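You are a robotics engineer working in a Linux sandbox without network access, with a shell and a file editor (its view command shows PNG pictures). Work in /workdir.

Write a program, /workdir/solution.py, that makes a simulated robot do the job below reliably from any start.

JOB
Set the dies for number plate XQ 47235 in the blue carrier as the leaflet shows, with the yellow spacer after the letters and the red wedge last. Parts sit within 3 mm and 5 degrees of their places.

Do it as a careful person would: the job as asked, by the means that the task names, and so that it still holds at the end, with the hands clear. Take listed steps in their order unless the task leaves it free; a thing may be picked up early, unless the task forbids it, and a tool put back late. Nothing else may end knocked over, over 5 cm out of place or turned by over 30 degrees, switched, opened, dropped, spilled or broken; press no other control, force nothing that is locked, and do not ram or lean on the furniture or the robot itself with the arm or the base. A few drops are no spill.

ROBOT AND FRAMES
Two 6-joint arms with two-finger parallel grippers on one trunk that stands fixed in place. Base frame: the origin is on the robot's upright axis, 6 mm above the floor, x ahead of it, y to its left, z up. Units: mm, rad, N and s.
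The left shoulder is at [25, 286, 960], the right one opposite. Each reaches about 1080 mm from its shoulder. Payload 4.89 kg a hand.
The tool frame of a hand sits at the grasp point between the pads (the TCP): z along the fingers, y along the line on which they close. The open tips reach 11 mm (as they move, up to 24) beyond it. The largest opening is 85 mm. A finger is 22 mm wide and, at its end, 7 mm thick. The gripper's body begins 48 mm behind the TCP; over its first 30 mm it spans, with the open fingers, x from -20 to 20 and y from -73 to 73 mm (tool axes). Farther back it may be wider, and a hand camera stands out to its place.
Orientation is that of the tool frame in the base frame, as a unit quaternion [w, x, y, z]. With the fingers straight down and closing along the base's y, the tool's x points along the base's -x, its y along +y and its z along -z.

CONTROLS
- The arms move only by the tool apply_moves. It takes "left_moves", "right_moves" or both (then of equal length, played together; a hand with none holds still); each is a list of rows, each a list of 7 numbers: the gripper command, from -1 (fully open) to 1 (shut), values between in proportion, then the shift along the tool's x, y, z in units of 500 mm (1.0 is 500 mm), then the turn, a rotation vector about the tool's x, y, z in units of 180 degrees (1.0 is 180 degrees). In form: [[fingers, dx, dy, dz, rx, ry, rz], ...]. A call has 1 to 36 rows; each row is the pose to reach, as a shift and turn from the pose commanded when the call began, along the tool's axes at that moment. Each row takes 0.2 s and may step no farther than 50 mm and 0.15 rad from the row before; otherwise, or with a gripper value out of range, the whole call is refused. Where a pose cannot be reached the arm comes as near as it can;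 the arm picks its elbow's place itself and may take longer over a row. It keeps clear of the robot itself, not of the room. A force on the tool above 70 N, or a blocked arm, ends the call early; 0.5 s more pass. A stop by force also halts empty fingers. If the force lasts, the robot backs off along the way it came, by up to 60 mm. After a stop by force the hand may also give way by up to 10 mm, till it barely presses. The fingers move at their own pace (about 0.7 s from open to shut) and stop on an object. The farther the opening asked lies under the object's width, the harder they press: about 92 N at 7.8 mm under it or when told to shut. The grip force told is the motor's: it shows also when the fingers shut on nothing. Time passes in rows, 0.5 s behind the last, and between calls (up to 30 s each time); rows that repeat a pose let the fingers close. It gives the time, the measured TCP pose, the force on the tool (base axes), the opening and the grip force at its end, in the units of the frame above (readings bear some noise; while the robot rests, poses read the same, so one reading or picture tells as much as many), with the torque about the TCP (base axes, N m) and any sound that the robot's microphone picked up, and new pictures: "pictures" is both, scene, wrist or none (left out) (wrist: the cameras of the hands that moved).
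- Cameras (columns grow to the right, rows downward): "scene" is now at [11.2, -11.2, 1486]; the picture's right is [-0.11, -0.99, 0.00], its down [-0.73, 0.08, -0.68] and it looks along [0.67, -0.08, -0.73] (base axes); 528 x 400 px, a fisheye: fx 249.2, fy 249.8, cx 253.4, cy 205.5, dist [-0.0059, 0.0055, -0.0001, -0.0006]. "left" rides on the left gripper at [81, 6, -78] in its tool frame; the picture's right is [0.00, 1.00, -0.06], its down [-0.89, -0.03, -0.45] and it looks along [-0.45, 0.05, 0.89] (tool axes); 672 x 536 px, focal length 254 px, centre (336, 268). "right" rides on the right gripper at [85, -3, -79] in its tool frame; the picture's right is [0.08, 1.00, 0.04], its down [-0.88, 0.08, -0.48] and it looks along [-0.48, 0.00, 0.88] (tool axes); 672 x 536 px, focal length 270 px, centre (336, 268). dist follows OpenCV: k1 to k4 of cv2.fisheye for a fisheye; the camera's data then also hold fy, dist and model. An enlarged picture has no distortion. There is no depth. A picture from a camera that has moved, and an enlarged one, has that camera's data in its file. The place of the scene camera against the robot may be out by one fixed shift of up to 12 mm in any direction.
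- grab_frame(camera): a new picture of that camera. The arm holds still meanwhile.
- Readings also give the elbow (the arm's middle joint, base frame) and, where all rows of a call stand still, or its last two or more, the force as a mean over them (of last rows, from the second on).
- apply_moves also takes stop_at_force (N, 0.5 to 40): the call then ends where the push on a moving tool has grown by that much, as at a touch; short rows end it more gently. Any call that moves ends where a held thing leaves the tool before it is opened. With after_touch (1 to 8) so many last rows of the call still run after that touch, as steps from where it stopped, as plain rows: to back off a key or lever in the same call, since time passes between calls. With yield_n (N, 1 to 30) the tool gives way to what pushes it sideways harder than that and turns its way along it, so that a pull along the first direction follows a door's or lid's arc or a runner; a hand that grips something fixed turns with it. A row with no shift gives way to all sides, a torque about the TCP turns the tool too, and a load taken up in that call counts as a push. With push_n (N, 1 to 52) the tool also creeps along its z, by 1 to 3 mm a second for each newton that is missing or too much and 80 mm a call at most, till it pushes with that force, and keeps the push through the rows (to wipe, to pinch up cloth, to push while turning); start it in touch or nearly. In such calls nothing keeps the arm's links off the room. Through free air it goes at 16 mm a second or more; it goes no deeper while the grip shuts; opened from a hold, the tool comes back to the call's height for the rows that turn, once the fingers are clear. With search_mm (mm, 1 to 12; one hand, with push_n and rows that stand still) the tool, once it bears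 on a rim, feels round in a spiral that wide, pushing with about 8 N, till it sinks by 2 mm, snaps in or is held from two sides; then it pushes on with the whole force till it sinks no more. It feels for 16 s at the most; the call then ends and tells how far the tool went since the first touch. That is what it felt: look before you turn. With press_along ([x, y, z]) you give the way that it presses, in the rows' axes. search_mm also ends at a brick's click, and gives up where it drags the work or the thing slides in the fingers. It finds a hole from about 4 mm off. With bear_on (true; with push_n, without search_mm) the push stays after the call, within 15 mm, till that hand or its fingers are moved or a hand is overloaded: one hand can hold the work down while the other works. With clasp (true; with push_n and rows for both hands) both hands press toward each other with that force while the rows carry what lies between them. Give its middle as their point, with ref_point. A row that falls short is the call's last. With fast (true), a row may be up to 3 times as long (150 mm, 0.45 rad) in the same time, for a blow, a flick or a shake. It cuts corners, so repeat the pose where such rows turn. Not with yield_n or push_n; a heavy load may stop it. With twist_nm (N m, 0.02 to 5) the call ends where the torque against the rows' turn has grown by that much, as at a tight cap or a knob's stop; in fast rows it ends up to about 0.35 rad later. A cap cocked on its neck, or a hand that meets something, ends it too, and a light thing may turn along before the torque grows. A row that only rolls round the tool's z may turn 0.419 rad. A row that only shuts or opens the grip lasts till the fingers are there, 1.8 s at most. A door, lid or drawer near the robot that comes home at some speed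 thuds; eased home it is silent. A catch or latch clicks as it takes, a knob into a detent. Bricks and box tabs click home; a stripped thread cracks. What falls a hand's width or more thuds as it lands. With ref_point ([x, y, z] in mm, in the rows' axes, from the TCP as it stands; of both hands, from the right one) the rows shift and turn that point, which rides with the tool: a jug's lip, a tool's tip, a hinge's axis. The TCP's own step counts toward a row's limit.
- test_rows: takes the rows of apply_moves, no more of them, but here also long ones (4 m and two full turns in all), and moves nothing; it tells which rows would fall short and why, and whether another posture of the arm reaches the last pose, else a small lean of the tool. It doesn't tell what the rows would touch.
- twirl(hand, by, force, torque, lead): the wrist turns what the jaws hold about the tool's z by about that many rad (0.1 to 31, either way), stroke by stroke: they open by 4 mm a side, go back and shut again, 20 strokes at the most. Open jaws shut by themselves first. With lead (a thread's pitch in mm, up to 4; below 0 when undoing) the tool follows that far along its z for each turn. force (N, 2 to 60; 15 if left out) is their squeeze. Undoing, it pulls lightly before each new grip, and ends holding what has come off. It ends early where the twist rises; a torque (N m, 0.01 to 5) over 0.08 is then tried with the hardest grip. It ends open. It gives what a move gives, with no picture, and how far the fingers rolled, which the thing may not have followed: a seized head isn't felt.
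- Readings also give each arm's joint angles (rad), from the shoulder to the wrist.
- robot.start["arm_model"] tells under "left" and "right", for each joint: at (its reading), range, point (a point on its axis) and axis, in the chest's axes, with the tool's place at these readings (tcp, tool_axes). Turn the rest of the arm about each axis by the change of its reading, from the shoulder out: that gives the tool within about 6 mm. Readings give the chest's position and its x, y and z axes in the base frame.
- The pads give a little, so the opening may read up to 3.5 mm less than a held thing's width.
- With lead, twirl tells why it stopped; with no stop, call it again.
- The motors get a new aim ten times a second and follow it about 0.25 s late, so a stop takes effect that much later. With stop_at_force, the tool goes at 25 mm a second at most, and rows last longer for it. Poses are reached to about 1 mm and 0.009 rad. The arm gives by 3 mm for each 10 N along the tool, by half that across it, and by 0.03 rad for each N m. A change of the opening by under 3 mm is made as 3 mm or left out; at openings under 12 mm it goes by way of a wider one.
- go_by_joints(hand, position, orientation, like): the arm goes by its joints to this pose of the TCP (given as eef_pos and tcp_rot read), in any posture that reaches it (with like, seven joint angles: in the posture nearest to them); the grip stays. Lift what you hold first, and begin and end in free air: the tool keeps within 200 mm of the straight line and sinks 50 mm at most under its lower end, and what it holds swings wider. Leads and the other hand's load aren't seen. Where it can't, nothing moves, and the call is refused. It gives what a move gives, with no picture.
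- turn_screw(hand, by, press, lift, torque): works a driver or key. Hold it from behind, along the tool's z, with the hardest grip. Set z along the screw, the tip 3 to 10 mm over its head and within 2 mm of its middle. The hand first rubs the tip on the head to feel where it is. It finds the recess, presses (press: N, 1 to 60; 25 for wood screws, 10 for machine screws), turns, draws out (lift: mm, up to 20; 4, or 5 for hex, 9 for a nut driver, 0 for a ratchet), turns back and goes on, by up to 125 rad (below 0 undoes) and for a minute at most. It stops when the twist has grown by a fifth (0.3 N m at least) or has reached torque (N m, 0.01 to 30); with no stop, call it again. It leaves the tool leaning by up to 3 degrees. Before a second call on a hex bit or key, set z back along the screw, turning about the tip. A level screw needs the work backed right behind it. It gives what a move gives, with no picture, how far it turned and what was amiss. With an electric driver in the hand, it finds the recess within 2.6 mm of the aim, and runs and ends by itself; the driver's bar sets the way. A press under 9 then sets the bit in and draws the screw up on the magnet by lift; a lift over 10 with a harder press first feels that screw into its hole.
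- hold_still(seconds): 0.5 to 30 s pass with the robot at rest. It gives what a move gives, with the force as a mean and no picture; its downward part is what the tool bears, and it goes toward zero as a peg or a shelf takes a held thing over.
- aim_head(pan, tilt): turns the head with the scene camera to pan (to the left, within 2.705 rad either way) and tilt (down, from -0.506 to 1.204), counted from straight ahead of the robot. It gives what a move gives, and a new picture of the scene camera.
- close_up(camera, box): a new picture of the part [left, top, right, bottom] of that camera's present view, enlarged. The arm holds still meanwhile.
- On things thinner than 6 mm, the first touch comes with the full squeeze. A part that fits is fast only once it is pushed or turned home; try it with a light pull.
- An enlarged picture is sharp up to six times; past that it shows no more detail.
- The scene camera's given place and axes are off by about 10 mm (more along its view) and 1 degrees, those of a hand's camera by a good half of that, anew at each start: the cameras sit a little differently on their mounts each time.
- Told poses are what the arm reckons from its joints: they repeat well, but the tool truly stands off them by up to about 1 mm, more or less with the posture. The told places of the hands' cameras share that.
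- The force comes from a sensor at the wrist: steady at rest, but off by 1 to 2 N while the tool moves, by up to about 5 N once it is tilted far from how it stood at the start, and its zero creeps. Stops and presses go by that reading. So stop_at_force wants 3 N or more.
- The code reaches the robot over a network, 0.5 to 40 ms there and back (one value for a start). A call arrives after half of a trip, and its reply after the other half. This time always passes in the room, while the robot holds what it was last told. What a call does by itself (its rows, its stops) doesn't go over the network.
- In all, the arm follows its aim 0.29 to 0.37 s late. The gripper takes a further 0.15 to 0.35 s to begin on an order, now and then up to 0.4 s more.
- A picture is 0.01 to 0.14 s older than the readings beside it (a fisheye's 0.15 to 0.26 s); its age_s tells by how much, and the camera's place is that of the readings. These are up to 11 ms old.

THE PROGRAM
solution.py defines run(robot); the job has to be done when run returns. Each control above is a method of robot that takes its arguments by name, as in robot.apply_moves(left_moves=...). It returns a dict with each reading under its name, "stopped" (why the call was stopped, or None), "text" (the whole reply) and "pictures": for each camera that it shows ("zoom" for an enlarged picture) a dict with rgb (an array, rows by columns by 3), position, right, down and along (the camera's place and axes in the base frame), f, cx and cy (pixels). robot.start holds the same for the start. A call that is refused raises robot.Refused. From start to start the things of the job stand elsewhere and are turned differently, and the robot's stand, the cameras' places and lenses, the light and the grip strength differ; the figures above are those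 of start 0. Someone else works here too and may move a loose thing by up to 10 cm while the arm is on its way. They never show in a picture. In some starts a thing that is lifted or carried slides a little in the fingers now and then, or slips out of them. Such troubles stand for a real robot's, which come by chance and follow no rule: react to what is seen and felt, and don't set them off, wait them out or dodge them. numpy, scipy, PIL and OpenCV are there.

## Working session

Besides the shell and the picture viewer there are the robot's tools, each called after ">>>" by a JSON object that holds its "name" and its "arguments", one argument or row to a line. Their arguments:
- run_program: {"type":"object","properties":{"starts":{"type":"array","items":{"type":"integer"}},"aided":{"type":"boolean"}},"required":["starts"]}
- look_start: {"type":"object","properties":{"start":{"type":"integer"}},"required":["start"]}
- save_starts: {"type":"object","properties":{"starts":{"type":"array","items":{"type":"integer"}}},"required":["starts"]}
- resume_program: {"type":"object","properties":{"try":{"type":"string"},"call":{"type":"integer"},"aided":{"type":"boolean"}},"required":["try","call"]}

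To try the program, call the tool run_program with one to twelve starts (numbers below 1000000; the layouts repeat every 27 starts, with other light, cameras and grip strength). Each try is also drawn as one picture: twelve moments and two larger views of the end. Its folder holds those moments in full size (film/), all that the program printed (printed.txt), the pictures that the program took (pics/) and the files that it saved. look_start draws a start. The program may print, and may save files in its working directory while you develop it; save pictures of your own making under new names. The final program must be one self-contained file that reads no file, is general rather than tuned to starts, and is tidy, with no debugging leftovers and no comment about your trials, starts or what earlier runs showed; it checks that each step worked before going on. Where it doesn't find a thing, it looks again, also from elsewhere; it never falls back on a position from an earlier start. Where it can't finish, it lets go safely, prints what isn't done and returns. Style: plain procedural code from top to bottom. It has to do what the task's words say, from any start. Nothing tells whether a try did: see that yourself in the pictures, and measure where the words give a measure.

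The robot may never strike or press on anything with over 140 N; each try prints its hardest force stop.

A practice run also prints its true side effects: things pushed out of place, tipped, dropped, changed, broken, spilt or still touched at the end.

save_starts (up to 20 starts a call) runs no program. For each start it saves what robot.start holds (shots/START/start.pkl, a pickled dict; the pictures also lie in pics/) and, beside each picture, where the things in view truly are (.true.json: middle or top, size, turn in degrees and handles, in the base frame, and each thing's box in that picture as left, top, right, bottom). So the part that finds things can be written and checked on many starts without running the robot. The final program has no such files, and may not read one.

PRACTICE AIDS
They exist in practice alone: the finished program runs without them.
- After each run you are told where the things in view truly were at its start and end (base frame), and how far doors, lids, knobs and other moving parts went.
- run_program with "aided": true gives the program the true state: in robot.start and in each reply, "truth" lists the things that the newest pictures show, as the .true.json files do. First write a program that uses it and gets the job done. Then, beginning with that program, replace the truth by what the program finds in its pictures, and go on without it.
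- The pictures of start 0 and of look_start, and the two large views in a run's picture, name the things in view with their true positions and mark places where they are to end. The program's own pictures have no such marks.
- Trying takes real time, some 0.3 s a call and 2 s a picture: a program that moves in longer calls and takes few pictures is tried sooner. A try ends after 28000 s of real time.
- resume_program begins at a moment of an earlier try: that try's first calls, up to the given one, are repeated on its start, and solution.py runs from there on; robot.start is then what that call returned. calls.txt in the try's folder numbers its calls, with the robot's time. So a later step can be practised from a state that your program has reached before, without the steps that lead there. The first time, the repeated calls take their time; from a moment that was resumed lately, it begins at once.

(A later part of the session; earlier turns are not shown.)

```bash
cd /workdir && cat dev/p3.py dev/p4.py
```

```text
# ---------------------------------------------------------------- the arms

def tool_pose(job, hand):
    w, x, y, z = job["reading"][hand + "_tcp_rot"]
    return frame(job["reading"][hand + "_eef_pos"], Rotation.from_quat((x, y, z, w)).as_rotvec())


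def posture(job, hand, pose):
    """For a pose of the tool: the reach that the arm has to spare, the arm's heading and the wrist's roll."""
    fingers = pose[:3, 2]
    wrist = pose[:3, 3] - TOOL * fingers - job["shoulder"][hand]
    heading = np.arctan2(wrist[1], wrist[0]) + SIDE[hand] * np.arcsin(min(WRIST_OFFSET / np.hypot(*wrist[:2]), 1))
    across = np.array([-np.sin(heading), np.cos(heading), 0])
    link = np.cross(fingers, across)
    link /= np.linalg.norm(link)
    stretch = np.linalg.norm(np.cross(wrist - WRIST_LINK * link, across))
    return ARM - stretch, heading, np.arctan2(np.cross(pose[:3, 0], link) @ fingers, -link @ pose[:3, 0])


def reachable(job, hand, pose):
    spare, _, roll = posture(job, hand, pose)
    return 12 < spare < 550 and abs(roll) < MAX_ROLL


def posed(attitude):
    """The tool's pose for x, y, z, yaw, and the fingers' lean along the two yawed axes."""
    x, y, z, yaw, forward, sideways = attitude
    return level((x, y, z), yaw) @ frame(turn=(sideways, -forward, 0)) @ DOWN


def attitude_of(job, hand, pose):
    """The inverse of posed, with the yaw on the turn that the wrist can take."""
    x, y, z, w = Rotation.from_matrix((pose @ DOWN)[:3, :3]).as_quat()
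    _, heading, roll = posture(job, hand, pose)
    yaw = heading - roll + wrapped(2 * np.arctan2(z, w) - heading + roll)
    lean = offset(level(pose[:3, 3], yaw), pose @ DOWN)[1]
    return np.r_[pose[:3, 3], yaw, -lean[1], lean[0]]


def drawn_in(job, hand, pose, spare):
    """The pose, shifted towards the shoulder as far as it takes for the arm to have this much reach to spare."""
    for _ in range(2):
        left_over, heading, _ = posture(job, hand, pose)
        pose = frame(np.array([np.cos(heading), np.sin(heading), 0]) * min(left_over - spare, 0)) @ pose
    return pose


def path(job, hand, origin, goal, step):
    """Poses that lead the tool to the goal: straight, except where the arm would come near its full stretch."""
    start, end = (attitude_of(job, hand, pose) for pose in (origin, goal))
    first, last = (min(posture(job, hand, pose)[0], 20) for pose in (origin, goal))
    way = end - start
    count = int(np.ceil(max(np.linalg.norm(way[:3]) / step, (abs(way[3]) + np.linalg.norm(way[4:])) / 0.14, 1)))
    while True:
        poses = [drawn_in(job, hand, posed(start + way * share), first + (last - first) * share)
                 for share in np.linspace(0, 1, count + 1)]
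        if np.linalg.norm(np.diff(np.array(poses)[:, :3, 3], axis=0), axis=1).max() < 48:
            return poses[1:]
        count += 1


def play(job, hand, poses, **options):
    """One call of rows through the poses. Tells whether it ran to its end.

    Rows count from the commanded pose. The robot does not tell it, so it is kept in job["aim"].
    """
    fingers = float(np.clip(1 - 2 * job["opening"][hand] / MAX_OPENING, -1, 1))
    steps = [offset(job["aim"][hand], pose) for pose in poses]
    rows = [[fingers, *(shift / 500).tolist(), *(turn / np.pi).tolist()] for shift, turn in steps]
    job["reading"] = job["robot"].apply_moves(**{hand + "_moves": rows}, **options)
    job["aim"][hand] = tool_pose(job, hand) if job["reading"]["stopped"] else poses[-1]
    return not job["reading"]["stopped"]


def move(job, hand, goal, step=45.0):
    """Drive the tool to the goal through free air, where the measured pose can correct the kept aim."""
    for _ in range(6):
        poses = (path(job, hand, job["aim"][hand], goal, step) + [goal])[:20]
        if not play(job, hand, poses):
            raise Trouble(f"the {hand} hand did not get through: {job['reading']['stopped']}")
        shift, turn = offset(poses[-1], tool_pose(job, hand))
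        arrived = np.linalg.norm(shift) < 2.5 and np.linalg.norm(turn) < 0.025
        trust = 0.3 if arrived else 1.0
        job["aim"][hand] = poses[-1] @ frame(trust * shift, trust * turn)
        if arrived and poses[-1] is goal:
            return
    raise Trouble(f"the {hand} hand does not reach {np.round(goal[:3, 3])}")


def feel(job, hand, goal, force, step=2.5):
    """Drive the tool slowly to the goal, stopping at a touch. Gives the way that is left."""
    poses = path(job, hand, job["aim"][hand], goal, step)
    for first in range(0, len(poses), 30):
        if not play(job, hand, poses[first:first + 30], stop_at_force=force):
            break
    return np.linalg.norm(goal[:3, 3] - tool_pose(job, hand)[:3, 3])


def set_fingers(job, hand, opening):
    job["opening"][hand] = opening
    play(job, hand, [job["aim"][hand]] * 6)


def finger_reach(opening):
    """How far the finger tips reach beyond the TCP; they swing on links."""
    return np.sqrt(57 ** 2 - (opening / 2 - 6) ** 2) - 32.7


def hand_boxes(pose, opening):
    """The fingers, the gripper's body and, last, the camera."""
    tip, inner = finger_reach(opening), opening / 2
    boxes = []
    for half_width, thickness, low, high in ((FINGER_HALF_WIDTH, 7, 8, 0), (FINGER_HALF_WIDTH, 11, 18, 8),
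                                             (13.5, 17, 30, 18), (20, 32, 80, 30)):
        boxes += [box(pose @ frame((0, side * (inner + thickness / 2), 0)), (half_width, thickness / 2),
                      tip - low, tip - high) for side in (1, -1)]
    return boxes + [box(pose, (20, 45), -78, -48), box(pose, (40, 45), -280, -78),
                    box(pose @ frame((80, 0, 0)), (35, 35), -125, -60)]


def rise(job, hand, height):
    """Go straight up till the TCP is at least this high."""
    if job["aim"][hand][2, 3] < height - 3:
        move(job, hand, drawn_in(job, hand, raised(job["aim"][hand], height - job["aim"][hand][2, 3]), 12))


def park(job, hand):
    goal = posed((*(job["shoulder"][hand] + (450, 0, 90)), 0, 0, 0))
    if np.linalg.norm(goal[:3, 3] - job["aim"][hand][:3, 3]) > 10:
        rise(job, hand, job["carrier"][2, 3] + 70)
        move(job, hand, goal)


def take_turn(job, hand):
    """Clear the bench of the other hand, and bring this one above everything that lies there."""
    park(job, "right" if hand == "left" else "left")
    rise(job, hand, job["carrier"][2, 3] + 55)


# ---------------------------------------------------------------- looking

def look(job, hand, points):
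    """An enlarged picture by the hand's camera that takes in these points, with what the hand hides of it."""
    first = job["robot"].start["pictures"][hand]
    whole = make_view(first, hand, np.zeros(6))
    whole["pose"] = tool_pose(job, hand) @ job["mount"][hand] @ frame(*np.split(job["bias"][hand], 2))
    limits = np.array(first["rgb"].shape[1::-1])
    pixels = np.clip(project(whole, points), 0, limits)
    sides = limits * max((np.ptp(pixels, axis=0) / limits).max(), 1 / 6)
    corner = np.clip((pixels.min(0) + pixels.max(0) - sides) / 2, 0, limits - sides)
    reply = job["robot"].close_up(camera=hand, box=[int(v) for v in (*corner, *(corner + sides))])
    view = make_view(reply["pictures"]["zoom"], hand, job["bias"][hand])
    view["hand boxes"] = hand_boxes(tool_pose(job, hand), job["reading"][hand + "_gripper_width"])[:-1]
    return view


def viewpoint(job, hand, target, distance, yaw, lean):
    """A pose from which the camera sees the target past the fingers. The hand leans out as far as it has to."""
    outward = (target - job["shoulder"][hand])[:2]
    sight = job["mount"][hand][:3, 3] + distance * np.array([-np.sin(0.17), 0, np.cos(0.17)])
    for extra in np.arange(0, 0.9, 0.08):
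        forward, sideways = lean + extra * outward / np.linalg.norm(outward)
        pose = frame(target, (sideways, -forward, 0)) @ level((0, 0, 0), yaw) @ DOWN @ frame(-sight)
        if reachable(job, hand, pose) and clearance(hand_boxes(pose, MAX_OPENING), obstacles(job)) > 10:
            return pose
    raise Trouble(f"the {hand} hand cannot look at {np.round(target)}")


def look_at(job, hand, plane, half, distance, yaw=0.0, lean=(0.0, 0.0)):
    """Bring the camera over a rectangle of a level plane and take its picture."""
    take_turn(job, hand)
    move(job, hand, viewpoint(job, hand, plane[:3, 3], distance, yaw_of(plane) + np.pi / 2 + yaw, np.array(lean)))
    return look(job, hand, corners(box(plane, half, 0, 0)))


def nearer_hand(pose):
    return "left" if pose[1, 3] > 0 else "right"


def backdrop(job):
    """The space behind the pan, where the leaflet stands."""
    return box(job["pan"] @ frame((0, job["pan half"][1] + 245, 0)), (job["pan half"][0] - 30, 200), 0, 300)


def obstacles(job, without=None):
    """Boxes for all that is known to lie on the bench."""
    size, carrier, half = job["size"], job["carrier"], job["pan half"]
    boxes = [backdrop(job), box(job["pan"], (900, 400), -50, -PAN_FLOOR), box(job["pan"], half, -PAN_FLOOR, 0),
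             *wall_boxes(job["pan"], half - 7, half, 0, PAN_RIM),
             box(carrier, np.multiply(PLATE, size), -CARRIER_HEIGHT * size, -POCKET_DEPTH * size),
             *wall_boxes(carrier, np.multiply(POCKET, size), np.multiply(RIM, size), -POCKET_DEPTH * size, 0)]
    return boxes + boxes_of_parts(job, without)


def boxes_of_parts(job, without=None):
    return [solid for name, pose in job["parts"].items() if name != without
            for solid in part_boxes(name, pose, job["size"])]


# ---------------------------------------------------------------- finding the carrier, the pan and the parts

def see_carrier(job, view, guess, reach, turn):
    """Find the rim within reach mm and turn rad of the guess. Gives its pose, or None."""
    size, boxes = job["size"], view["hand boxes"]
    spotted = spot_carrier(view, guess, np.add((175, 70), reach) + (0, 150 * np.sin(turn)),
                           np.arange(-turn, turn + 0.01, 0.03), size * np.arange(0.875, 1.13, 0.025), size)
    pose, share = fit(view, "carrier", spotted, size, (5, 5, 10, 0.005, 0.005, 0.1), boxes, (5, 3, 1.5))
    return pose if share > 0.4 else None


def search_carrier(job):
    """Look for the carrier from above, wherever it may stand."""
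    for aside in (0, 200, -200, 100, -100):
        plane = job["carrier"] @ frame((aside, 0, 0))
        hand = "left" if aside <= 0 else "right"
        pose = see_carrier(job, look_at(job, hand, plane, (380, 220), 400), plane, (220, 110), 0.6)
        if pose is not None:
            job["carrier"] = levelled(pose)
            return
    raise Trouble("the carrier is not to be seen")


def true_cameras(job):
    """Solve for the carrier's pose, its size and the errors of the cameras' given places, from views all round.

    The two arms may differ a little in where they reckon things to be. Tells whether the views agree.
    """
    views, matches, pose = [], [], job["carrier"]
    for hand, (aside, distance, yaw, lean) in product(SIDE, (
            (0, 380, 0, (0, 0)), (0, 210, 1.5, (0, -0.55)), (-100, 170, 0, (0, 0)),
            (0, 210, 0, (0.55, 0)), (100, 170, 0, (0, 0)), (0, 210, -1.5, (0, 0.55)))):
        views.append(look_at(job, hand, job["carrier"] @ frame((aside, 0, 0)), (180, 60), distance, yaw, lean))
        pose = see_carrier(job, views[-1], levelled(pose), 40, 0.09)
        if pose is None:
            return False
        matches.append(trace(views[-1], "carrier", pose, job["size"], 1.5, views[-1]["hand boxes"]))

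    def adopt(values):
        job["carrier"], job["size"] = level(values[:3], values[3]), values[4]
        job["bias"] = dict(zip(SIDE, np.split(values[8:], 2)))
        for view in views:
            hand = view["hand"]
            view["pose"] = frame(SIDE[hand] * values[5:8]) @ view["told"] @ frame(*np.split(job["bias"][hand], 2))

    def residuals(values, scale):
        adopt(values)
        misfits = [misfit(view, match, job["carrier"], job["size"]) for view, match in zip(views, matches)]
        return np.r_[softened(np.concatenate(misfits), scale), values[5:] * np.repeat((3, 0.1, 50, 0.1, 50), 3)]

    before = np.hstack([job["carrier"][:3, 3], yaw_of(job["carrier"]), job["size"], np.zeros(3), *job["bias"].values()])
    values = before
    for scale, span in ((5, None), (1.5, 2.5), (1, 1.5), (1, 1.5)):
        values = least_squares(residuals, values, x_scale="jac", max_nfev=25, args=(scale,)).x
        adopt(values)
        if span:
            matches = [trace(view, "carrier", job["carrier"], job["size"], span, view["hand boxes"]) for view in views]
    shares = np.reshape([len(match["points"]) / max(match["visible"], 1) for match in matches], (2, -1))
    if shares.mean(1).min() < 0.75:
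        adopt(before)
        return False
    return True


def measure_pan(job, views):
    """The pan is the grey patch round the carrier on the wooden bench."""
    grain, half = 2.0, (560, 240)
    plane = job["carrier"] @ frame((0, 30, PAN_RIM / 2 - CARRIER_HEIGHT * job["size"]))
    warmth, count = 0, 0
    for view in views:
        flat, valid = flatten(view, plane, half, grain)
        valid &= flat.max(2) > 45
        warmth, count = warmth + valid * (flat[..., 0] - flat[..., 2]) / (flat.sum(2) + 30), count + valid
    warmth = warmth / np.maximum(count, 1)
    grey = np.uint8((count > 0) & (warmth < np.median(warmth[60:-60, 100:-100]) + 0.06))
    grey = cv2.morphologyEx(cv2.medianBlur(grey, 5), cv2.MORPH_OPEN, np.ones((15, 15)))
    labels = cv2.connectedComponents(grey)[1]
    patch = np.uint8(labels == np.bincount(labels[60:-60, 100:-100].ravel())[1:].argmax() + 1)
    cv2.fillPoly(patch, cv2.findContours(patch, cv2.RETR_EXTERNAL, cv2.CHAIN_APPROX_SIMPLE)[0], 1)
    patch = cv2.morphologyEx(patch, cv2.MORPH_OPEN, np.ones((45, 45)))
    middle, sides, angle = cv2.minAreaRect(cv2.findNonZero(patch))
    quarters = round(angle / 90)
    job["pan half"] = (np.roll(sides, quarters) + 1) * grain / 2
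    job["pan"] = raised(level(flat_point(plane, patch, middle, grain),
                              yaw_of(plane) + np.radians(angle - 90 * quarters)), -PAN_RIM / 2)


def part_plane(job, position):
    """The level plane of the tops of the parts in the pan, at this position."""
    height = job["carrier"][2, 3] + (HEIGHT - CARRIER_HEIGHT) * job["size"]
    return level((*position[:2], height), yaw_of(job["carrier"]))


def scan(job, position, half, distance, lean=(0.0, 0.0)):
    """Look at a patch of the bench and note the parts that lie face up in it."""
    plane = part_plane(job, position)
    view = look_at(job, nearer_hand(plane), plane, np.add(half, 20), distance, 0.0, lean)
    for name, pose in find_parts(view, plane, half, job["size"]).items():
        if name not in job["set"]:
            job["parts"][name] = pose
    return view


def survey(job):
    """True up both cameras, and find the carrier, the pan and the parts."""
    for _ in range(4):
        search_carrier(job)
        if true_cameras(job):
            break
    else:
        raise Trouble("the views of the carrier do not agree")
    views = [scan(job, placed(job["carrier"], (u, 35, 0)), (150, 185), 380) for u in (405, 135, -135, -405)]
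    measure_pan(job, views)


def find_sign(job, name, pose):
    """A tumbled die can fill its place in four ways. A look at its nearer broad face tells in which, if any."""
    size = job["size"]
    ways = sorted((turned(pose, turn, size) for turn in np.pi * np.eye(4, 3)), key=lambda way: way[:3, 2] @ (1, 0, -2))
    face, normal = ways[0], ways[0][:3, 2]
    view = look_at(job, nearer_hand(face), level(face[:3, 3], yaw_of(job["carrier"])), (50, 50), 230, 0.0,
                   -0.8 * normal[:2])
    scores = [max(likeness(view, name, way @ frame((x, y, 0)), size) for x, y in product((-1.2, 0, 1.2), repeat=2))
              for way in ways[:2]]
    well_lit = normal[2] > 0.7
    if max(scores) > (0.85 if well_lit else 0.45):
        return ways[np.argmax(scores)]
    return ways[2] if not well_lit or plain(view, face, np.multiply(FACE, size)) else None


def search_part(job, name, hints):
    """Look for a part near each hinted position, then all over the bench: from above first, then from aslant."""
    job["parts"].pop(name, None)
    patches = placed(job["pan"], list(product(range(-450, 451, 180), (-110, 90), (0,))))
    for position in [*hints, *sorted(patches, key=lambda patch: np.linalg.norm(patch - hints[0]))]:
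        views = []
        for lean in ((0, 0), (0.55, 0), (0, 0.5), (0, -0.5)):
            views.append(scan(job, position, (130, 130), 300, lean))
            if name in job["parts"]:
                return
        plane = part_plane(job, position)
        if name == "wedge":
            pose = find_tumbled_wedge(views, plane, job["size"])
        else:
            pose = find_tumbled_die(views, plane, job["size"], obstacles(job))
            pose = None if pose is None else find_sign(job, name, pose)
        if pose is not None:
            job["parts"][name] = pose
            return
    raise Trouble(f"{name} is not to be found")


# ---------------------------------------------------------------- choosing a grip

def slot(job, name):
    """Where a part belongs."""
    place = (ORDER.index(name) - 4) * PITCH, 0, HEIGHT - POCKET_DEPTH
    return job["carrier"] @ frame(np.multiply(place, job["size"]))


def lowest(job, name, pose):
    return min(corners(solid)[:, 2].min() for solid in part_boxes(name, pose, job["size"]))


def carried(job, pose):
    """A part's pose, lifted to the height at which it is carried."""
    return raised(pose, job["carrier"][2, 3] + CARRY - lowest(job, "spacer", pose))


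def hovering(tool, height):
    """The tool, drawn up from a part without moving along the line on which the fingers close."""
    up = np.array([0, 0, 1]) - tool[2, 1] * tool[:3, 1]
    return frame(height * up / max(up[2], 0.5)) @ tool


def make_grips(job, quarters, settings, skews=(0,)):
    """Ways to hold a part, by its ends for even quarters.

    A setting is the fingers' tilt round the part's middle, and how far their tips stay beside and short of it.
    """
    grips = []
    for hand, quarter, skew, (tilt, aside, short), margin in product(SIDE, quarters, skews, settings, (6.5, 3.5)):
        width = (LENGTH, WIDTH)[quarter % 2] * job["size"]
        tool = (level((0, 0, -HEIGHT / 2 * job["size"]), quarter * np.pi / 2 + skew) @ frame(turn=(0, -tilt, 0))
                @ frame((aside, 0, short + finger_reach(width))) @ DOWN)
        kind = (hand, quarter, tilt)
        grips.append({"hand": hand, "tool": tool, "width": width, "opening": width + 2 * margin, "kind": kind,
                      "risk": 40 * abs(skew) + (abs(aside) + short) / 3 - margin / 2 + 2 * job["failed"].count(kind)})
    return grips


def setting_grips(job, name):
    """The grips with which a hand can put a part in its slot: by its ends, with the finger tips over the rim."""
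    over_middle = (POCKET_DEPTH - HEIGHT / 2) * job["size"] + 2.2
    settings = [(tilt, 0, (over_middle + FINGER_HALF_WIDTH * abs(np.sin(tilt))) / np.cos(tilt))
                for tilt in np.radians((0, -8, 8, -15, 15, -22))]
    return [grip for grip in make_grips(job, (0, 2), settings) if slot_for(job, name, grip) is not None]


def shifting_grips(job, skews=(0,), asides=(0,)):
    """Grips from all round a part, deep and shallow."""
    grips = []
    for quarters, across in (((0, 2), WIDTH), ((1, 3), LENGTH)):
        half, settings = np.array([across, HEIGHT]) / 2 * job["size"], []
        for tilt, aside in product(np.radians(np.arange(-180, 180, 10)), asides):
            start, way = aside * np.array([np.cos(tilt), np.sin(tilt)]), np.array([-np.sin(tilt), np.cos(tilt)])
            surface = ((half - np.sign(way) * start) / (np.abs(way) + 1e-9)).min()
            settings += [(tilt, aside, surface - bite) for bite in (14, 10, 5 + 2 * abs(np.sin(2 * tilt)))]
        grips += make_grips(job, quarters, settings, skews)
    return grips


def from_above(grip, pose):
    tool = pose @ grip["tool"]
    return tool[2, 2] < -0.42 and abs(tool[2, 1]) < 0.72


def in_reach(job, grip, pose):
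    hand, tool = grip["hand"], pose @ grip["tool"]
    return (from_above(grip, pose) and reachable(job, hand, tool) and reachable(job, hand, hovering(tool, HOVER))
            and reachable(job, hand, carried(job, pose) @ grip["tool"]))


def room(grip, pose, boxes):
    return clearance(hand_boxes(pose @ grip["tool"], grip["opening"]), boxes)


def usable(job, grips, pose, boxes, gap=1.5):
    """Those grips that reach a part at this pose and keep this gap to the boxes, the safest first."""
    def risk(grip):
        tool = pose @ grip["tool"]
        return (grip["risk"] + 7 * slope_of(tool @ DOWN) - 2 * min(room(grip, pose, boxes), 3)
                - min(posture(job, grip["hand"], tool)[0], 100) / 100)

    return sorted((grip for grip in grips if in_reach(job, grip, pose) and room(grip, pose, boxes) > gap), key=risk)


def sighting(job, grip, place):
    """Where the tool holds a part so that its camera sees the slot in front of the part."""
    tool = carried(job, place) @ grip["tool"]
    return frame(-32 * np.sign(tool[:3, 0] @ place[:3, 0]) * place[:3, 0]) @ tool


def slot_for(job, name, grip):
    """The part's pose in its slot, if the hand can bring it there with this grip."""
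    poses = [slot(job, name) @ level((0, 0, 0), turn) for turn in ((0, np.pi) if name in EITHER_WAY else (0,))]
    poses = [pose for pose in poses
             if in_reach(job, grip, pose) and reachable(job, grip["hand"], sighting(job, grip, pose))]
    return min(poses, key=lambda pose: abs(posture(job, grip["hand"], pose @ grip["tool"])[2]), default=None)


def lie(job, name, roll):
    """The pose of a part that is rolled about its length and rests on the plane z = 0."""
    pose = frame((0, 0, 0), (0, roll, 0)) @ frame((0, 0, HEIGHT / 2 * job["size"]))
    return raised(pose, -lowest(job, name, pose))


def clears_floor(grip, lying):
    return from_above(grip, lying) and room(grip, lying, [box(np.eye(4), (500, 500), -50, 0)]) > 1.5


def free_spots(job, near, boxes):
    """Frames on the pan's floor at which a part can lie with room all round, the nearest first."""
    half, spots = np.array([WIDTH, LENGTH]) / 2 * job["size"] + 9, []
    for u, v, turn in product(*[np.arange(36 - side, side - 35, 20) for side in job["pan half"]], range(4)):
        spot = job["pan"] @ level((u, v, 0), turn * np.pi / 4)
        if clearance([box(spot, half, 3, 30)], boxes) > 1:
            spots += [spot, spot @ level((0, 0, 0), np.pi)]
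    return sorted(spots, key=lambda spot: np.linalg.norm(spot[:2, 3] - near[:2, 3]))


def can_set_down(job, grip, pose, rest, boxes):
    """Whether the hand can take a part from the pose to the rest, keeping clear of the leaflet on its way."""
    if not in_reach(job, grip, rest) or room(grip, rest, boxes) < 1.5:
        return False
    way = path(job, grip["hand"], *(carried(job, part) @ grip["tool"] for part in (pose, rest)), 45)
    return all(clearance(hand_boxes(tool, grip["width"]), [backdrop(job)]) > 0 for tool in way)


def can_take_up(job, grips, rest, boxes):
    """Whether one of the grips will serve for a part that is set down at about this rest."""
    strays = [level(rest[:3, 3] + (8, 0, 0), turn) @ frame(-rest[:3, 3]) @ rest for turn in (-0.1, 0.1)]
    return any(all(in_reach(job, grip, pose) for pose in strays) and room(grip, rest, boxes) > 3.5 for grip in grips)


def plan_shift(job, name, grips, boxes):
    """One of the grips and a pose on the pan to bring the part to, or None.

    The part is laid face up; failing that on a side, or face down, at a spot from where it can be turned on.
    """
    pose, spots = job["parts"][name], free_spots(job, slot(job, name), boxes)
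    onward = sorted(setting_grips(job, name), key=lambda grip: grip["risk"])[:4]
    for rolls in ((0,), (np.pi / 2, -np.pi / 2), () if name == "wedge" else (np.pi,)):
        lies = [lie(job, name, roll) for roll in rolls]
        for grip, lying in product(grips, lies):
            if clears_floor(grip, lying):
                for rest in (spot @ lying for spot in spots):
                    if can_set_down(job, grip, pose, rest, boxes) and can_take_up(job, onward, rest, boxes):
                        return grip, rest
        onward = [grip for grip in shifting_grips(job) if any(clears_floor(grip, lying) for lying in lies)]
    return None


def plan(job, name):
    """The next move of a part, as a grip and a pose on the pan; no pose where it can go straight to its slot.

    A part that is hemmed in is taken off its middle, and at need with the fingers brushing its neighbours.
    """
    pose, boxes = job["parts"][name], obstacles(job, name)
    for grip in usable(job, setting_grips(job, name), pose, boxes):
        return grip, None
    skews = (0, 0.16, -0.16) if abs(pose[2, 2]) > 0.995 else (0,)
    for asides, gap in (((0,), 1.5), ((8, -8), 1.5), ((0, 8, -8), -2.5)):
        shift = plan_shift(job, name, usable(job, shifting_grips(job, skews, asides), pose, boxes, gap), boxes)
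        if shift is not None:
            return shift
    raise Trouble(f"no grip takes {name} from where it lies")
```

```bash
cd /workdir && cat dev/p5.py; cat dev/t11.py; cat dev/t10.py; cat dev/dbg.py; cat dev/mk.sh
```

```text
# ---------------------------------------------------------------- moving a part

def examine(job, name, grip):
    """Hover over a part and measure it, if its top shows from there. Tells whether the grip can go ahead."""
    hand, guess, size = grip["hand"], job["parts"][name], job["size"]
    tool = hovering(guess @ grip["tool"], HOVER)
    take_turn(job, hand)
    job["opening"][hand] = grip["opening"]
    move(job, hand, tool)
    eye = local(guess, (tool @ job["mount"][hand])[:3, 3])
    if eye[2] < 0.55 * np.linalg.norm(eye) or slope_of(guess) > 0.9:
        return True
    view = look(job, hand, corners(box(guess, (32, 42), 0, 0)))
    guesses = [guess @ frame((x, y, 0)) for x, y in ((0, 0), (3, 0), (-3, 0), (0, 3), (0, -3))]
    boxes = view["hand boxes"] + boxes_of_parts(job, name)
    pose, merit = fit_lying(view, name, guesses, size, boxes)
    if merit < 0.85:
        raise Trouble(f"{name} is not where it was")
    if name == "X":     # it looks nearly the same when turned half round
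        ways = [pose, fit_lying(view, name, [pose @ level((0, 0, 0), np.pi)], size, boxes)[0]]
        pose = max(ways, key=lambda way: fit(view, name, way, size, IN_PLANE, boxes)[1] - slope_of(way))
    job["parts"][name] = pose
    shift, turn = offset(guess, pose)
    planned, measured = (room(grip, place, obstacles(job, name)) for place in (guess, pose))
    return np.linalg.norm(shift) < 6 and np.linalg.norm(turn) < 0.08 and measured > min(planned, 1.5) - 0.5


def holds(job, grip):
    return job["reading"][grip["hand"] + "_gripper_width"] > grip["width"] - 5


def let_go(job, grip):
    hand = grip["hand"]
    set_fingers(job, hand, grip["width"] + 8)
    job["held"] = None
    rise(job, hand, job["aim"][hand][2, 3] + HOVER)


def pick(job, name, grip):
    """Lower the open fingers round a part, grip it and lift it."""
    hand, pose = grip["hand"], job["parts"][name]
    tool = pose @ grip["tool"]
    move(job, hand, hovering(tool, HOVER - 12))
    if feel(job, hand, tool, 10, 3) > 2.5:
        move(job, hand, hovering(tool, HOVER), 15)
        raise Trouble(f"the fingers met something on the way down to {name}")
    set_fingers(job, hand, grip["width"] - 10)
    if abs(job["reading"][hand + "_gripper_width"] - grip["width"]) > 3.5:
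        set_fingers(job, hand, grip["opening"])
        move(job, hand, hovering(tool, HOVER), 15)
        raise Trouble(f"the fingers did not close on {name}")
    job["held"] = grip
    move(job, hand, raised(tool, 12), 6)
    if lowest(job, name, pose) + 12 < job["carrier"][2, 3] + CARRY:
        move(job, hand, carried(job, pose) @ grip["tool"], 15)


def measure_held(job, name, grip, points):
    """Measure how the part sits in the fingers, in a picture that also takes in the points."""
    hand = grip["hand"]
    if not holds(job, grip):
        raise Trouble(f"{name} slipped out of the fingers")
    tool = tool_pose(job, hand)
    guess = tool @ np.linalg.inv(grip["tool"])
    view = look(job, hand, np.vstack([corners(box(guess, (28, 36), 0, 0)), points]))
    slides = sorted(product((0, 4, -4, 8, -8), (0, -4, 4, -8), (0, 0.2, -0.2)), key=np.linalg.norm)
    guesses = [guess @ frame((x, 0, z), (0, pitch, 0)) for x, z, pitch in slides]
    pose, merit = best_fit(view, name, guesses, job["size"], GRIPPED, hand_boxes(tool, grip["width"] - 2)[:4])
    if merit < 0.75:
        raise Trouble(f"{name} is not to be seen between the fingers")
    grip["tool"] = np.linalg.inv(pose) @ tool
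    return view, pose


def set_down(job, name, grip, rest):
    """Put the held part on a free spot."""
    hand = grip["hand"]
    move(job, hand, carried(job, rest) @ grip["tool"], 30)
    if feel(job, hand, raised(rest, -5) @ grip["tool"], 6) > 17 or not holds(job, grip):
        raise Trouble(f"{name} did not get down to its spot")
    job["parts"][name] = rest
    let_go(job, grip)


def lower_into_pocket(job, grip, entry):
    """Lower the held part to just over the floor, following the rim's chamfer. Tells whether it got in."""
    hand, goal = grip["hand"], raised(entry, 1.5) @ grip["tool"]
    for _ in range(4):
        feel(job, hand, goal, 12)
        height = tool_pose(job, hand)[2, 3] - goal[2, 3]
        if height < 2 or height > POCKET_DEPTH + 1:
            break
        goal = raised(tool_pose(job, hand), -height)
    return height < 2 and holds(job, grip)


def insert(job, name, grip):
    """Bring the held part into its slot: down with a gap to its neighbour, then along the pocket up to it.

    Tells whether it went in; if not, the hand still holds it.
    """
    hand, size = grip["hand"], job["size"]
    for _ in range(3):
        place = slot_for(job, name, grip)
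        if place is None:
            break
        move(job, hand, sighting(job, grip, place), 30)
        view, held = measure_held(job, name, grip, corners(box(place, (55, 45), -11, -11)))
        boxes = view["hand boxes"] + boxes_of_parts(job, name) + part_boxes(name, held, size)
        carrier, share = fit(view, "carrier", job["carrier"], size, IN_PLANE, boxes)
        if share < 0.6:
            locate_carrier(job, hand)
            continue
        place = carrier @ np.linalg.inv(job["carrier"]) @ place
        towards_wedge = carrier[:3, 0]
        entry = frame(towards_wedge * (-0.9 if name == "wedge" else 2.0)) @ place
        move(job, hand, carried(job, entry) @ grip["tool"])
        if lower_into_pocket(job, grip, entry):
            if name != "wedge":
                feel(job, hand, frame(-3.5 * towards_wedge) @ job["aim"][hand], 12, 1)
            feel(job, hand, raised(job["aim"][hand], -10), 13, 1)
            job["parts"][name] = place
            let_go(job, grip)
            check_flat(job, hand, name)
            return True
        move(job, hand, carried(job, entry) @ grip["tool"], 10)
    return False


def put_aside(job, name):
    """After a failed step, put down what is still held: on a free spot, or else where it is."""
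    grip = job["held"]
    hand, boxes = grip["hand"], obstacles(job, name)
    pose = job["aim"][hand] @ np.linalg.inv(grip["tool"])
    if holds(job, grip):
        lies = [lie(job, name, roll) for roll in (0, np.pi / 2, -np.pi / 2, np.pi)]
        rests = (spot @ lying for lying in lies if clears_floor(grip, lying) for spot in free_spots(job, pose, boxes))
        try:
            move(job, hand, carried(job, pose) @ grip["tool"], 10)
            set_down(job, name, grip, next(rest for rest in rests if can_set_down(job, grip, pose, rest, boxes)))
            return
        except (Trouble, StopIteration):
            if holds(job, grip):
                feel(job, hand, raised(job["aim"][hand], -70), 6)
    let_go(job, grip)


def recover(job, name):
    """Free the hand, and forget where the part was: it will be looked for along the way that it was carried."""
    grip = job["held"]
    if grip is not None:
        put_aside(job, name)
    if name in job["parts"] and name not in job["set"]:
        first = job["parts"].pop(name)[:3, 3]
        last = first if grip is None else job["aim"][grip["hand"]][:3, 3]
        length = np.linalg.norm((first - last)[:2]) + 1
        job["hints"][name] = [last + (first - last) * min(back / length, 1) for back in np.arange(50, length + 80, 160)]


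# ---------------------------------------------------------------- checking the carrier

def locate_carrier(job, hand):
    """Measure where the carrier stands, and move what is set in it along. Gives the picture."""
    for yaw in (0.0, 0.5, -0.5):
        view = look_at(job, hand, job["carrier"], (175, 60), 270, yaw, (0.2, 0))
        boxes = view["hand boxes"] + boxes_of_parts(job)
        pose, share = fit(view, "carrier", job["carrier"], job["size"], IN_PLANE, boxes)
        if share < 0.75:
            view = look_at(job, hand, job["carrier"], (300, 190), 380, yaw)
            pose = see_carrier(job, view, job["carrier"], 120, 0.6)
        if pose is not None:
            pose = level((*pose[:2, 3], job["carrier"][2, 3]), yaw_of(pose))
            for name in job["set"]:
                job["parts"][name] = pose @ np.linalg.inv(job["carrier"]) @ job["parts"][name]
            job["carrier"] = pose
        if share >= 0.75:
            return view
    raise Trouble("the carrier is not to be seen")


def check_flat(job, hand, name):
    """See from close by, across the row, that the part which was just let go lies flat on the pocket's floor."""
    place = job["parts"][name]
    view = look_at(job, hand, level(place[:3, 3], yaw_of(job["carrier"])), (35, 50), 170, 0.0, (0.2, 0))
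    pose, merit = best_fit(view, name, [place], job["size"], LOOSE, view["hand boxes"] + obstacles(job, name))
    if merit < 0.75 or slope_of(pose) > np.radians(3) or pose[2, 3] > place[2, 3] + 1.8:
        raise Trouble(f"{name} does not lie flat in its slot")


def seated(job, view, name):
    """Whether a picture from aslant shows the part down in its slot. Notes its pose if so."""
    place = slot(job, name)
    guesses = [place @ frame((x, 0, 0)) for x in (0, -2, 2)]
    pose, merit = best_fit(view, name, guesses, job["size"], IN_PLANE, boxes_of_parts(job, name))
    shift, turn = offset(place, pose)
    if merit < 0.8 or abs(shift[0]) > 2.7 or abs(shift[1]) > 1.3 or abs(turn[2]) > 0.05:
        return False
    job["parts"][name] = pose
    return True


def inspect(job, hand, names):
    """Note which of these parts sit in their slots. One that does not is looked for."""
    view = locate_carrier(job, hand)
    job["set"] = [name for name in names if seated(job, view, name)]
    for name in names:
        if name not in job["set"]:
            search_part(job, name, [slot(job, name)[:3, 3]])


# ---------------------------------------------------------------- the job

def begin(robot):
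    job = {"robot": robot, "reading": robot.start, "size": 1.0, "parts": {}, "set": [], "held": None,
           "failed": [], "hints": {},
           "carrier": level(BENCH, -np.pi / 2), "pan": level(BENCH, -np.pi / 2), "pan half": np.array([400.0, 250.0]),
           "aim": {}, "opening": {}, "mount": {}, "bias": {}, "shoulder": {}}
    for hand in SIDE:
        job["aim"][hand] = tool_pose(job, hand)
        job["opening"][hand] = MAX_OPENING
        job["mount"][hand] = np.linalg.inv(job["aim"][hand]) @ camera_pose(robot.start["pictures"][hand])
        job["bias"][hand] = np.zeros(6)
        job["shoulder"][hand] = np.add(robot.start["chest position"], robot.start["arm_model"][hand]["point"][0])
    return job


def advance(job, name):
    """Take a part one step on: to a free spot, or into its slot."""
    if name not in job["parts"]:
        search_part(job, name, job["hints"].get(name, [job["pan"][:3, 3]]))
    grip, rest = plan(job, name)
    try:
        if not examine(job, name, grip):
            return
        tumbled = slope_of(job["parts"][name]) > 0.9
        pick(job, name, grip)
        if rest is not None:
            set_down(job, name, grip, rest)
        elif not insert(job, name, grip):
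            job["failed"].append(grip["kind"])
            put_aside(job, name)
    except Trouble:
        job["failed"].append(grip["kind"])
        raise
    if rest is None:
        inspect(job, grip["hand"], job["set"] + [name])
    elif tumbled:
        search_part(job, name, [rest[:3, 3]])


def missing(job):
    return [name for name in ORDER if name not in job["set"]]


def set_parts(job):
    """Work on the first part that is missing from the row, till none is."""
    steps = dict.fromkeys(ORDER, 0)
    while missing(job):
        name = missing(job)[0]
        if steps[name] == 0:
            job["failed"].clear()
        steps[name] += 1
        if steps[name] > 16:
            raise Trouble(f"too many attempts at {name}")
        try:
            advance(job, name)
        except (Trouble, job["robot"].Refused) as trouble:
            print(f"Trying again: {trouble}.")
            recover(job, name)


def run(robot):
    job = begin(robot)
    try:
        survey(job)
        set_parts(job)
    except (Trouble, robot.Refused) as trouble:
        print(f"Giving up: {trouble}.")
    for hand in SIDE:
        try:
            park(job, hand)
        except (Trouble, robot.Refused) as trouble:
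            print(f"Not parked: {trouble}.")
    print(f"Not set: {', '.join(missing(job))}." if missing(job) else "All nine parts sit in their slots.")
# evaluate wedge fits on the data set
from t4 import *
import collections
D=pickle.load(open('/tmp/wedge.pkl','rb')); rng=np.random.default_rng(0); R=collections.defaultdict(list); jobs={}
def setup(run,n,kind,p,hand):
    if run not in jobs:
        job,B=job_of(run); job['size'],job['carrier']=B['size'],B['carrier']; job['bias']={h:B[h] for h in SIDE}; jobs[run]=job
    job=jobs[run]; s=job['size']; job['parts']={}
    if kind[:3]=='row': job['parts']={k:slot(job,k)@frame((-1.8,0,0)) for k in ORDER[:-1]}
    v=full_view(run,n,hand,job,65 if kind[-4:]!='scan' else 85)
    bx=hand_boxes(v['tool'],LENGTH*s-2)[:4] if kind=='held' else [] if 'scan' in kind else (sol.screens(job,v,'wedge') if hasattr(sol,'screens') else v['hand boxes']+boxes_of_parts(job))
    return job,v,bx
if __name__=='__main__':
  for run,n,kind,p,hand in D:
    if len(sys.argv)>1 and not any(a in kind for a in sys.argv[1:]): continue
    job,v,bx=setup(run,n,kind,p,hand); s=job['size']
    g=p@frame(rng.normal(0,.7,3),rng.normal(0,.025,3)*((0,1,0) if kind=='held' else 1))
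    slack=GRIPPED if kind=='held' else LEVEL if 'scan' in kind else IN_PLANE if 'inspect' in kind else LOOSE
    if slack[4]==0: g=levelled(g)
    if slack[2]==0: g[2,3]=slot(job,'wedge')[2,3]
    q,sh=fit(v,'wedge',g,s,slack,bx); e=offset(levelled(p),q)
    R[kind].append((*e[0],*np.degrees(e[1]),sh,likeness(v,'wedge',q,s),run,n,q))
  pickle.dump(dict(R),open('/tmp/res.pkl','wb'))
  for k,r in sorted(R.items()):
    a=np.array([x[:8] for x in r]); print('%-15s n=%d dz %.1f+-%.1f'%(k,len(r),np.median(a[:,2]),a[:,2].std()),'rms',np.sqrt((a[:,:6]**2).mean(0)),'max',np.abs(a[:,:6]).max(0),'share',np.percentile(a[:,6],(0,10,50)),'like',np.percentile(a[:,7],(0,10,50)))
# data set of all views in which the wedge shows, with its true pose
from t4 import *
import os
def collect():
    out=[]
    for f in sorted(glob.glob('/workdir/runs/0*/log.txt')):
        run=f.split('/')[-2].replace('start','')
        if int(run[:3]) not in (18,20,24) or run=='020_15': continue
        job,B=job_of(run); F=files(run); hist=[]; H={}; last=None
        for l in open(f):
            m=re.search(r'^ *(\d+) +TRUTH locking wedge \[(.*?)\] (\S+) (\S+) \[(.*?)\]',l)
            if m: hist.append((int(m[1]),np.array(eval(m[2])),float(m[3]),float(m[4])))
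            m=re.search(r'(examine|insert|inspect|check_flat) .*?(left|right)',l)
            if m: last=m[2]; stage=m[1]
            m=re.search(r'find_parts view#(\d+) <\S+ (\S+)',l)
            if m: H[int(m[1])]=('left' if float(m[2])>0 else 'right','scan')
            m=re.search(r'view#(\d+)',l)
            if m and last: H.setdefault(int(m[1]),(last,stage))
        for n in H:
            h=[x for x in hist if x[0]<=n]
            if n<30 or not h or h[-1][3]>1: continue
            _,c,yaw,tilt=h[-1]; s=B['size']; p=level(c+(0,0,1.05*s-1.2),np.radians(yaw))
            j=json.load(open(F[n][:-4]+'.json')); told=camera_pose(j)
            hand,stage=H[n]
            v={'pose':told@frame(*np.split(B[hand],2)),'f':j['f'],'centre':np.array([j['cx'],j['cy']])}
            px=project(v,placed(p,np.vstack(wedge_corners())))
            if px.min()<0 or px[:,0].max()>672 or px[:,1].max()>536: continue
            l=local(B['carrier'],c); dist=np.linalg.norm(local(told,c))
            kind='held' if l[2]>25 else ('row' if l[2]>5 else 'pan')+'-'+(stage if stage!='check_flat' or run<'024' else 'cross')
            if kind in ('pan-cross','pan-check_flat','pan-insert','pan-inspect') or stage=='examine' and np.linalg.norm(px.mean(0)-(336,268))>130: continue
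            out.append((run,n,kind,p,hand))
    return out
if __name__=='__main__':
    D=collect(); pickle.dump(D,open('/tmp/wedge.pkl','wb'))
    import collections; print(collections.Counter(x[2] for x in D),D[0])
# ---- development only
import time as _time, traceback as _tb, pickle as _pickle
np.set_printoptions(suppress=True, precision=1, linewidth=200)
_NAMES={'X':'letter x die','Q':'letter q die','4':'figure four die','7':'figure seven die','2':'figure two die','3':'figure three die','5':'figure five die','K':'letter k die','1':'figure one die','8':'figure eight die','spacer':'seal spacer','wedge':'locking wedge'}
_LIMIT=330
_S={'depth':0,'calls':0,'truth':{}}
def _f(v):
    if isinstance(v,np.ndarray) and v.shape==(4,4):
        return '<%.1f %.1f %.1f y%.1f s%.1f>'%(*v[:3,3],np.degrees(yaw_of(v)),np.degrees(slope_of(v)))
        if 'robot' in v: return ''
        if 'tool' in v:
            t=v['tool']; return '{%s w%.0f m%.1f tilt%.1f tcp%s}'%(v['hand'],v['width'],(v['opening']-v['width'])/2,np.degrees(np.arctan2(-t[2,0],-t[2,2])),t[:3,3])
        if 'rgb' in v: return 'view#%s'%v.get('n')
        return ' '.join(k+_f(x) for k,x in v.items())
    if isinstance(v,(tuple,list)): return '('+' '.join(_f(x) for x in v[:12])+')'
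    if isinstance(v,(float,np.floating)): return '%.2f'%v
    if isinstance(v,np.ndarray) and v.size>12: return '[..]'
    return str(v)
_print=print
def _log(*a):
    with open('log.txt','a') as f: _print('%3d '%_S['calls']+' '*_S['depth']+' '.join(str(x) for x in a),file=f)
def print(*a): _log('PRINT',*a); _print(_S['calls'],*a)
def _wrap(name,before=False,after=None,quiet=(),args=True):
    fn=globals()[name]
    def w(*a,**k):
        mute=_S.get('mute',0)
        if before and not mute: _log(name,*[_f(x) for x in a])
        _S['depth']+=1
        if quiet: _S['mute']=mute+1
        try: r=fn(*a,**k)
        finally: _S['depth']-=1; _S['mute']=mute
        if not mute and (not before or r is not None or after): _log('=' if before else name,*([_f(x) for x in a[:3]] if args and not before else []),'->',_f(r),after(r,*a) if after else '')
        return r
    globals()[name]=w
def _hand(r,job,hand,*a):
    d=job['reading']; return 'at %s F%s w%.1f/%.0f %s'%(_f(tool_pose(job,hand)),d[hand+'_force'],d[hand+'_gripper_width'],d[hand+'_finger_force'],(d['stopped'] or '')[:90])
_look=look
def look(job,hand,points):
    v=_look(job,hand,points); v['n']=_S['calls']; _S['views']=_S.get('views',[])[-12:]+[v]; return v
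_play=play
def play(job,hand,poses,**o):
    r=_play(job,hand,poses,**o)
    e=offset(poses[-1],tool_pose(job,hand))
    if not o and (not r or np.linalg.norm(e[0])>2 or np.linalg.norm(e[1])>.02): _log('  play short',_f(poses[-1]),_hand(r,job,hand),job['reading']['stopped'])
    return r
_wrap('fit',args=False,after=lambda r,v,n,g,*a:'%s view#%s moved %s'%(n,v.get('n'),offset(g,r[0])[0]))
_wrap('best_fit',quiet=True,args=False,after=lambda r,v,n,g,*a:'%s view#%s moved %s'%(n,v.get('n'),offset(g[0],r[0])[0]))
_wrap('find_parts',quiet=True)
_wrap('see_carrier',quiet=True)
def _cal(r,job):
    _pickle.dump({'size':job['size'],'carrier':job['carrier'],'mount':job['mount'],**job['bias']},open('cal.pkl','wb'))
    return '%s size %.4f '%(_f(job['carrier']),job['size'])+' '.join('%s %s'%(b[:3],np.degrees(b[3:]).round(2).tolist()) for b in job['bias'].values())+' found/support '+' '.join('%.2f/%.2f'%(len(m['points'])/max(m['visible'],1),support(v,m,job['carrier'],job['size'])) for v in _S['views'][-12:] for m in [trace(v,'carrier',job['carrier'],job['size'],1.2,v['hand boxes'])])
_wrap('true_cameras',after=_cal)
_wrap('measure_pan',args=False,after=lambda r,job,v:'%s %s'%(_f(job['pan']),job['pan half']*2))
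_wrap('find_tumbled_die',args=False);_wrap('find_tumbled_wedge',args=False);_wrap('find_sign');_wrap('plan');_wrap('feel',after=_hand);_wrap('set_fingers',after=_hand)
_wrap('measure_held',after=lambda r,job,n,g,p:_f(g))
_wrap('seated',quiet=True,after=lambda r,job,v,n:offset(slot(job,n),job['parts'][n])[0] if r else '')
for _n in ('check_flat','examine','pick','set_down','insert','recover','search_part','inspect'): _wrap(_n,before=True)
class _Robot:
    def __init__(s,r): s.r=r; s.start=r.start; s.Refused=r.Refused
    def __getattr__(s,n):
        def call(**k):
            _S['calls']+=1
            if _S['calls']>_LIMIT: raise RuntimeError('call limit')
            r=getattr(s.r,n)(**k)
            for line in r['text'].split('\n'):
                if 'sound' in line or 'heard' in line: _log('SOUND',line)
            if r.get('truth'):
                for t in (r['truth']['things'] if isinstance(r['truth'],dict) else r['truth']):
                    o=_S['truth'].get(t['name'])
                    if o is None or np.abs(np.subtract(o['centre'],t['centre'])).max()>1.1: _log('   TRUTH',t['name'],t['centre'],t.get('yaw'),t.get('tilt'),t.get('foot_top_z'),t.get('size') if o is None else '')
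                    _S['truth'][t['name']]=t
            return r
        return call
_run=run
def run(robot):
    t0=_time.time()
    try: _run(_Robot(robot))
    except Exception: print(_tb.format_exc()[-600:])
    print('real %.0f s'%(_time.time()-t0))
cd /workdir; python3 dev/build.py 12345 dev/sol.py; python3 dev/build.py 12345 solution.py dev/dbg.py; sed -i "s/_LIMIT=330/_LIMIT=${1:-330}/" solution.py; python3 -c "import solution"
```

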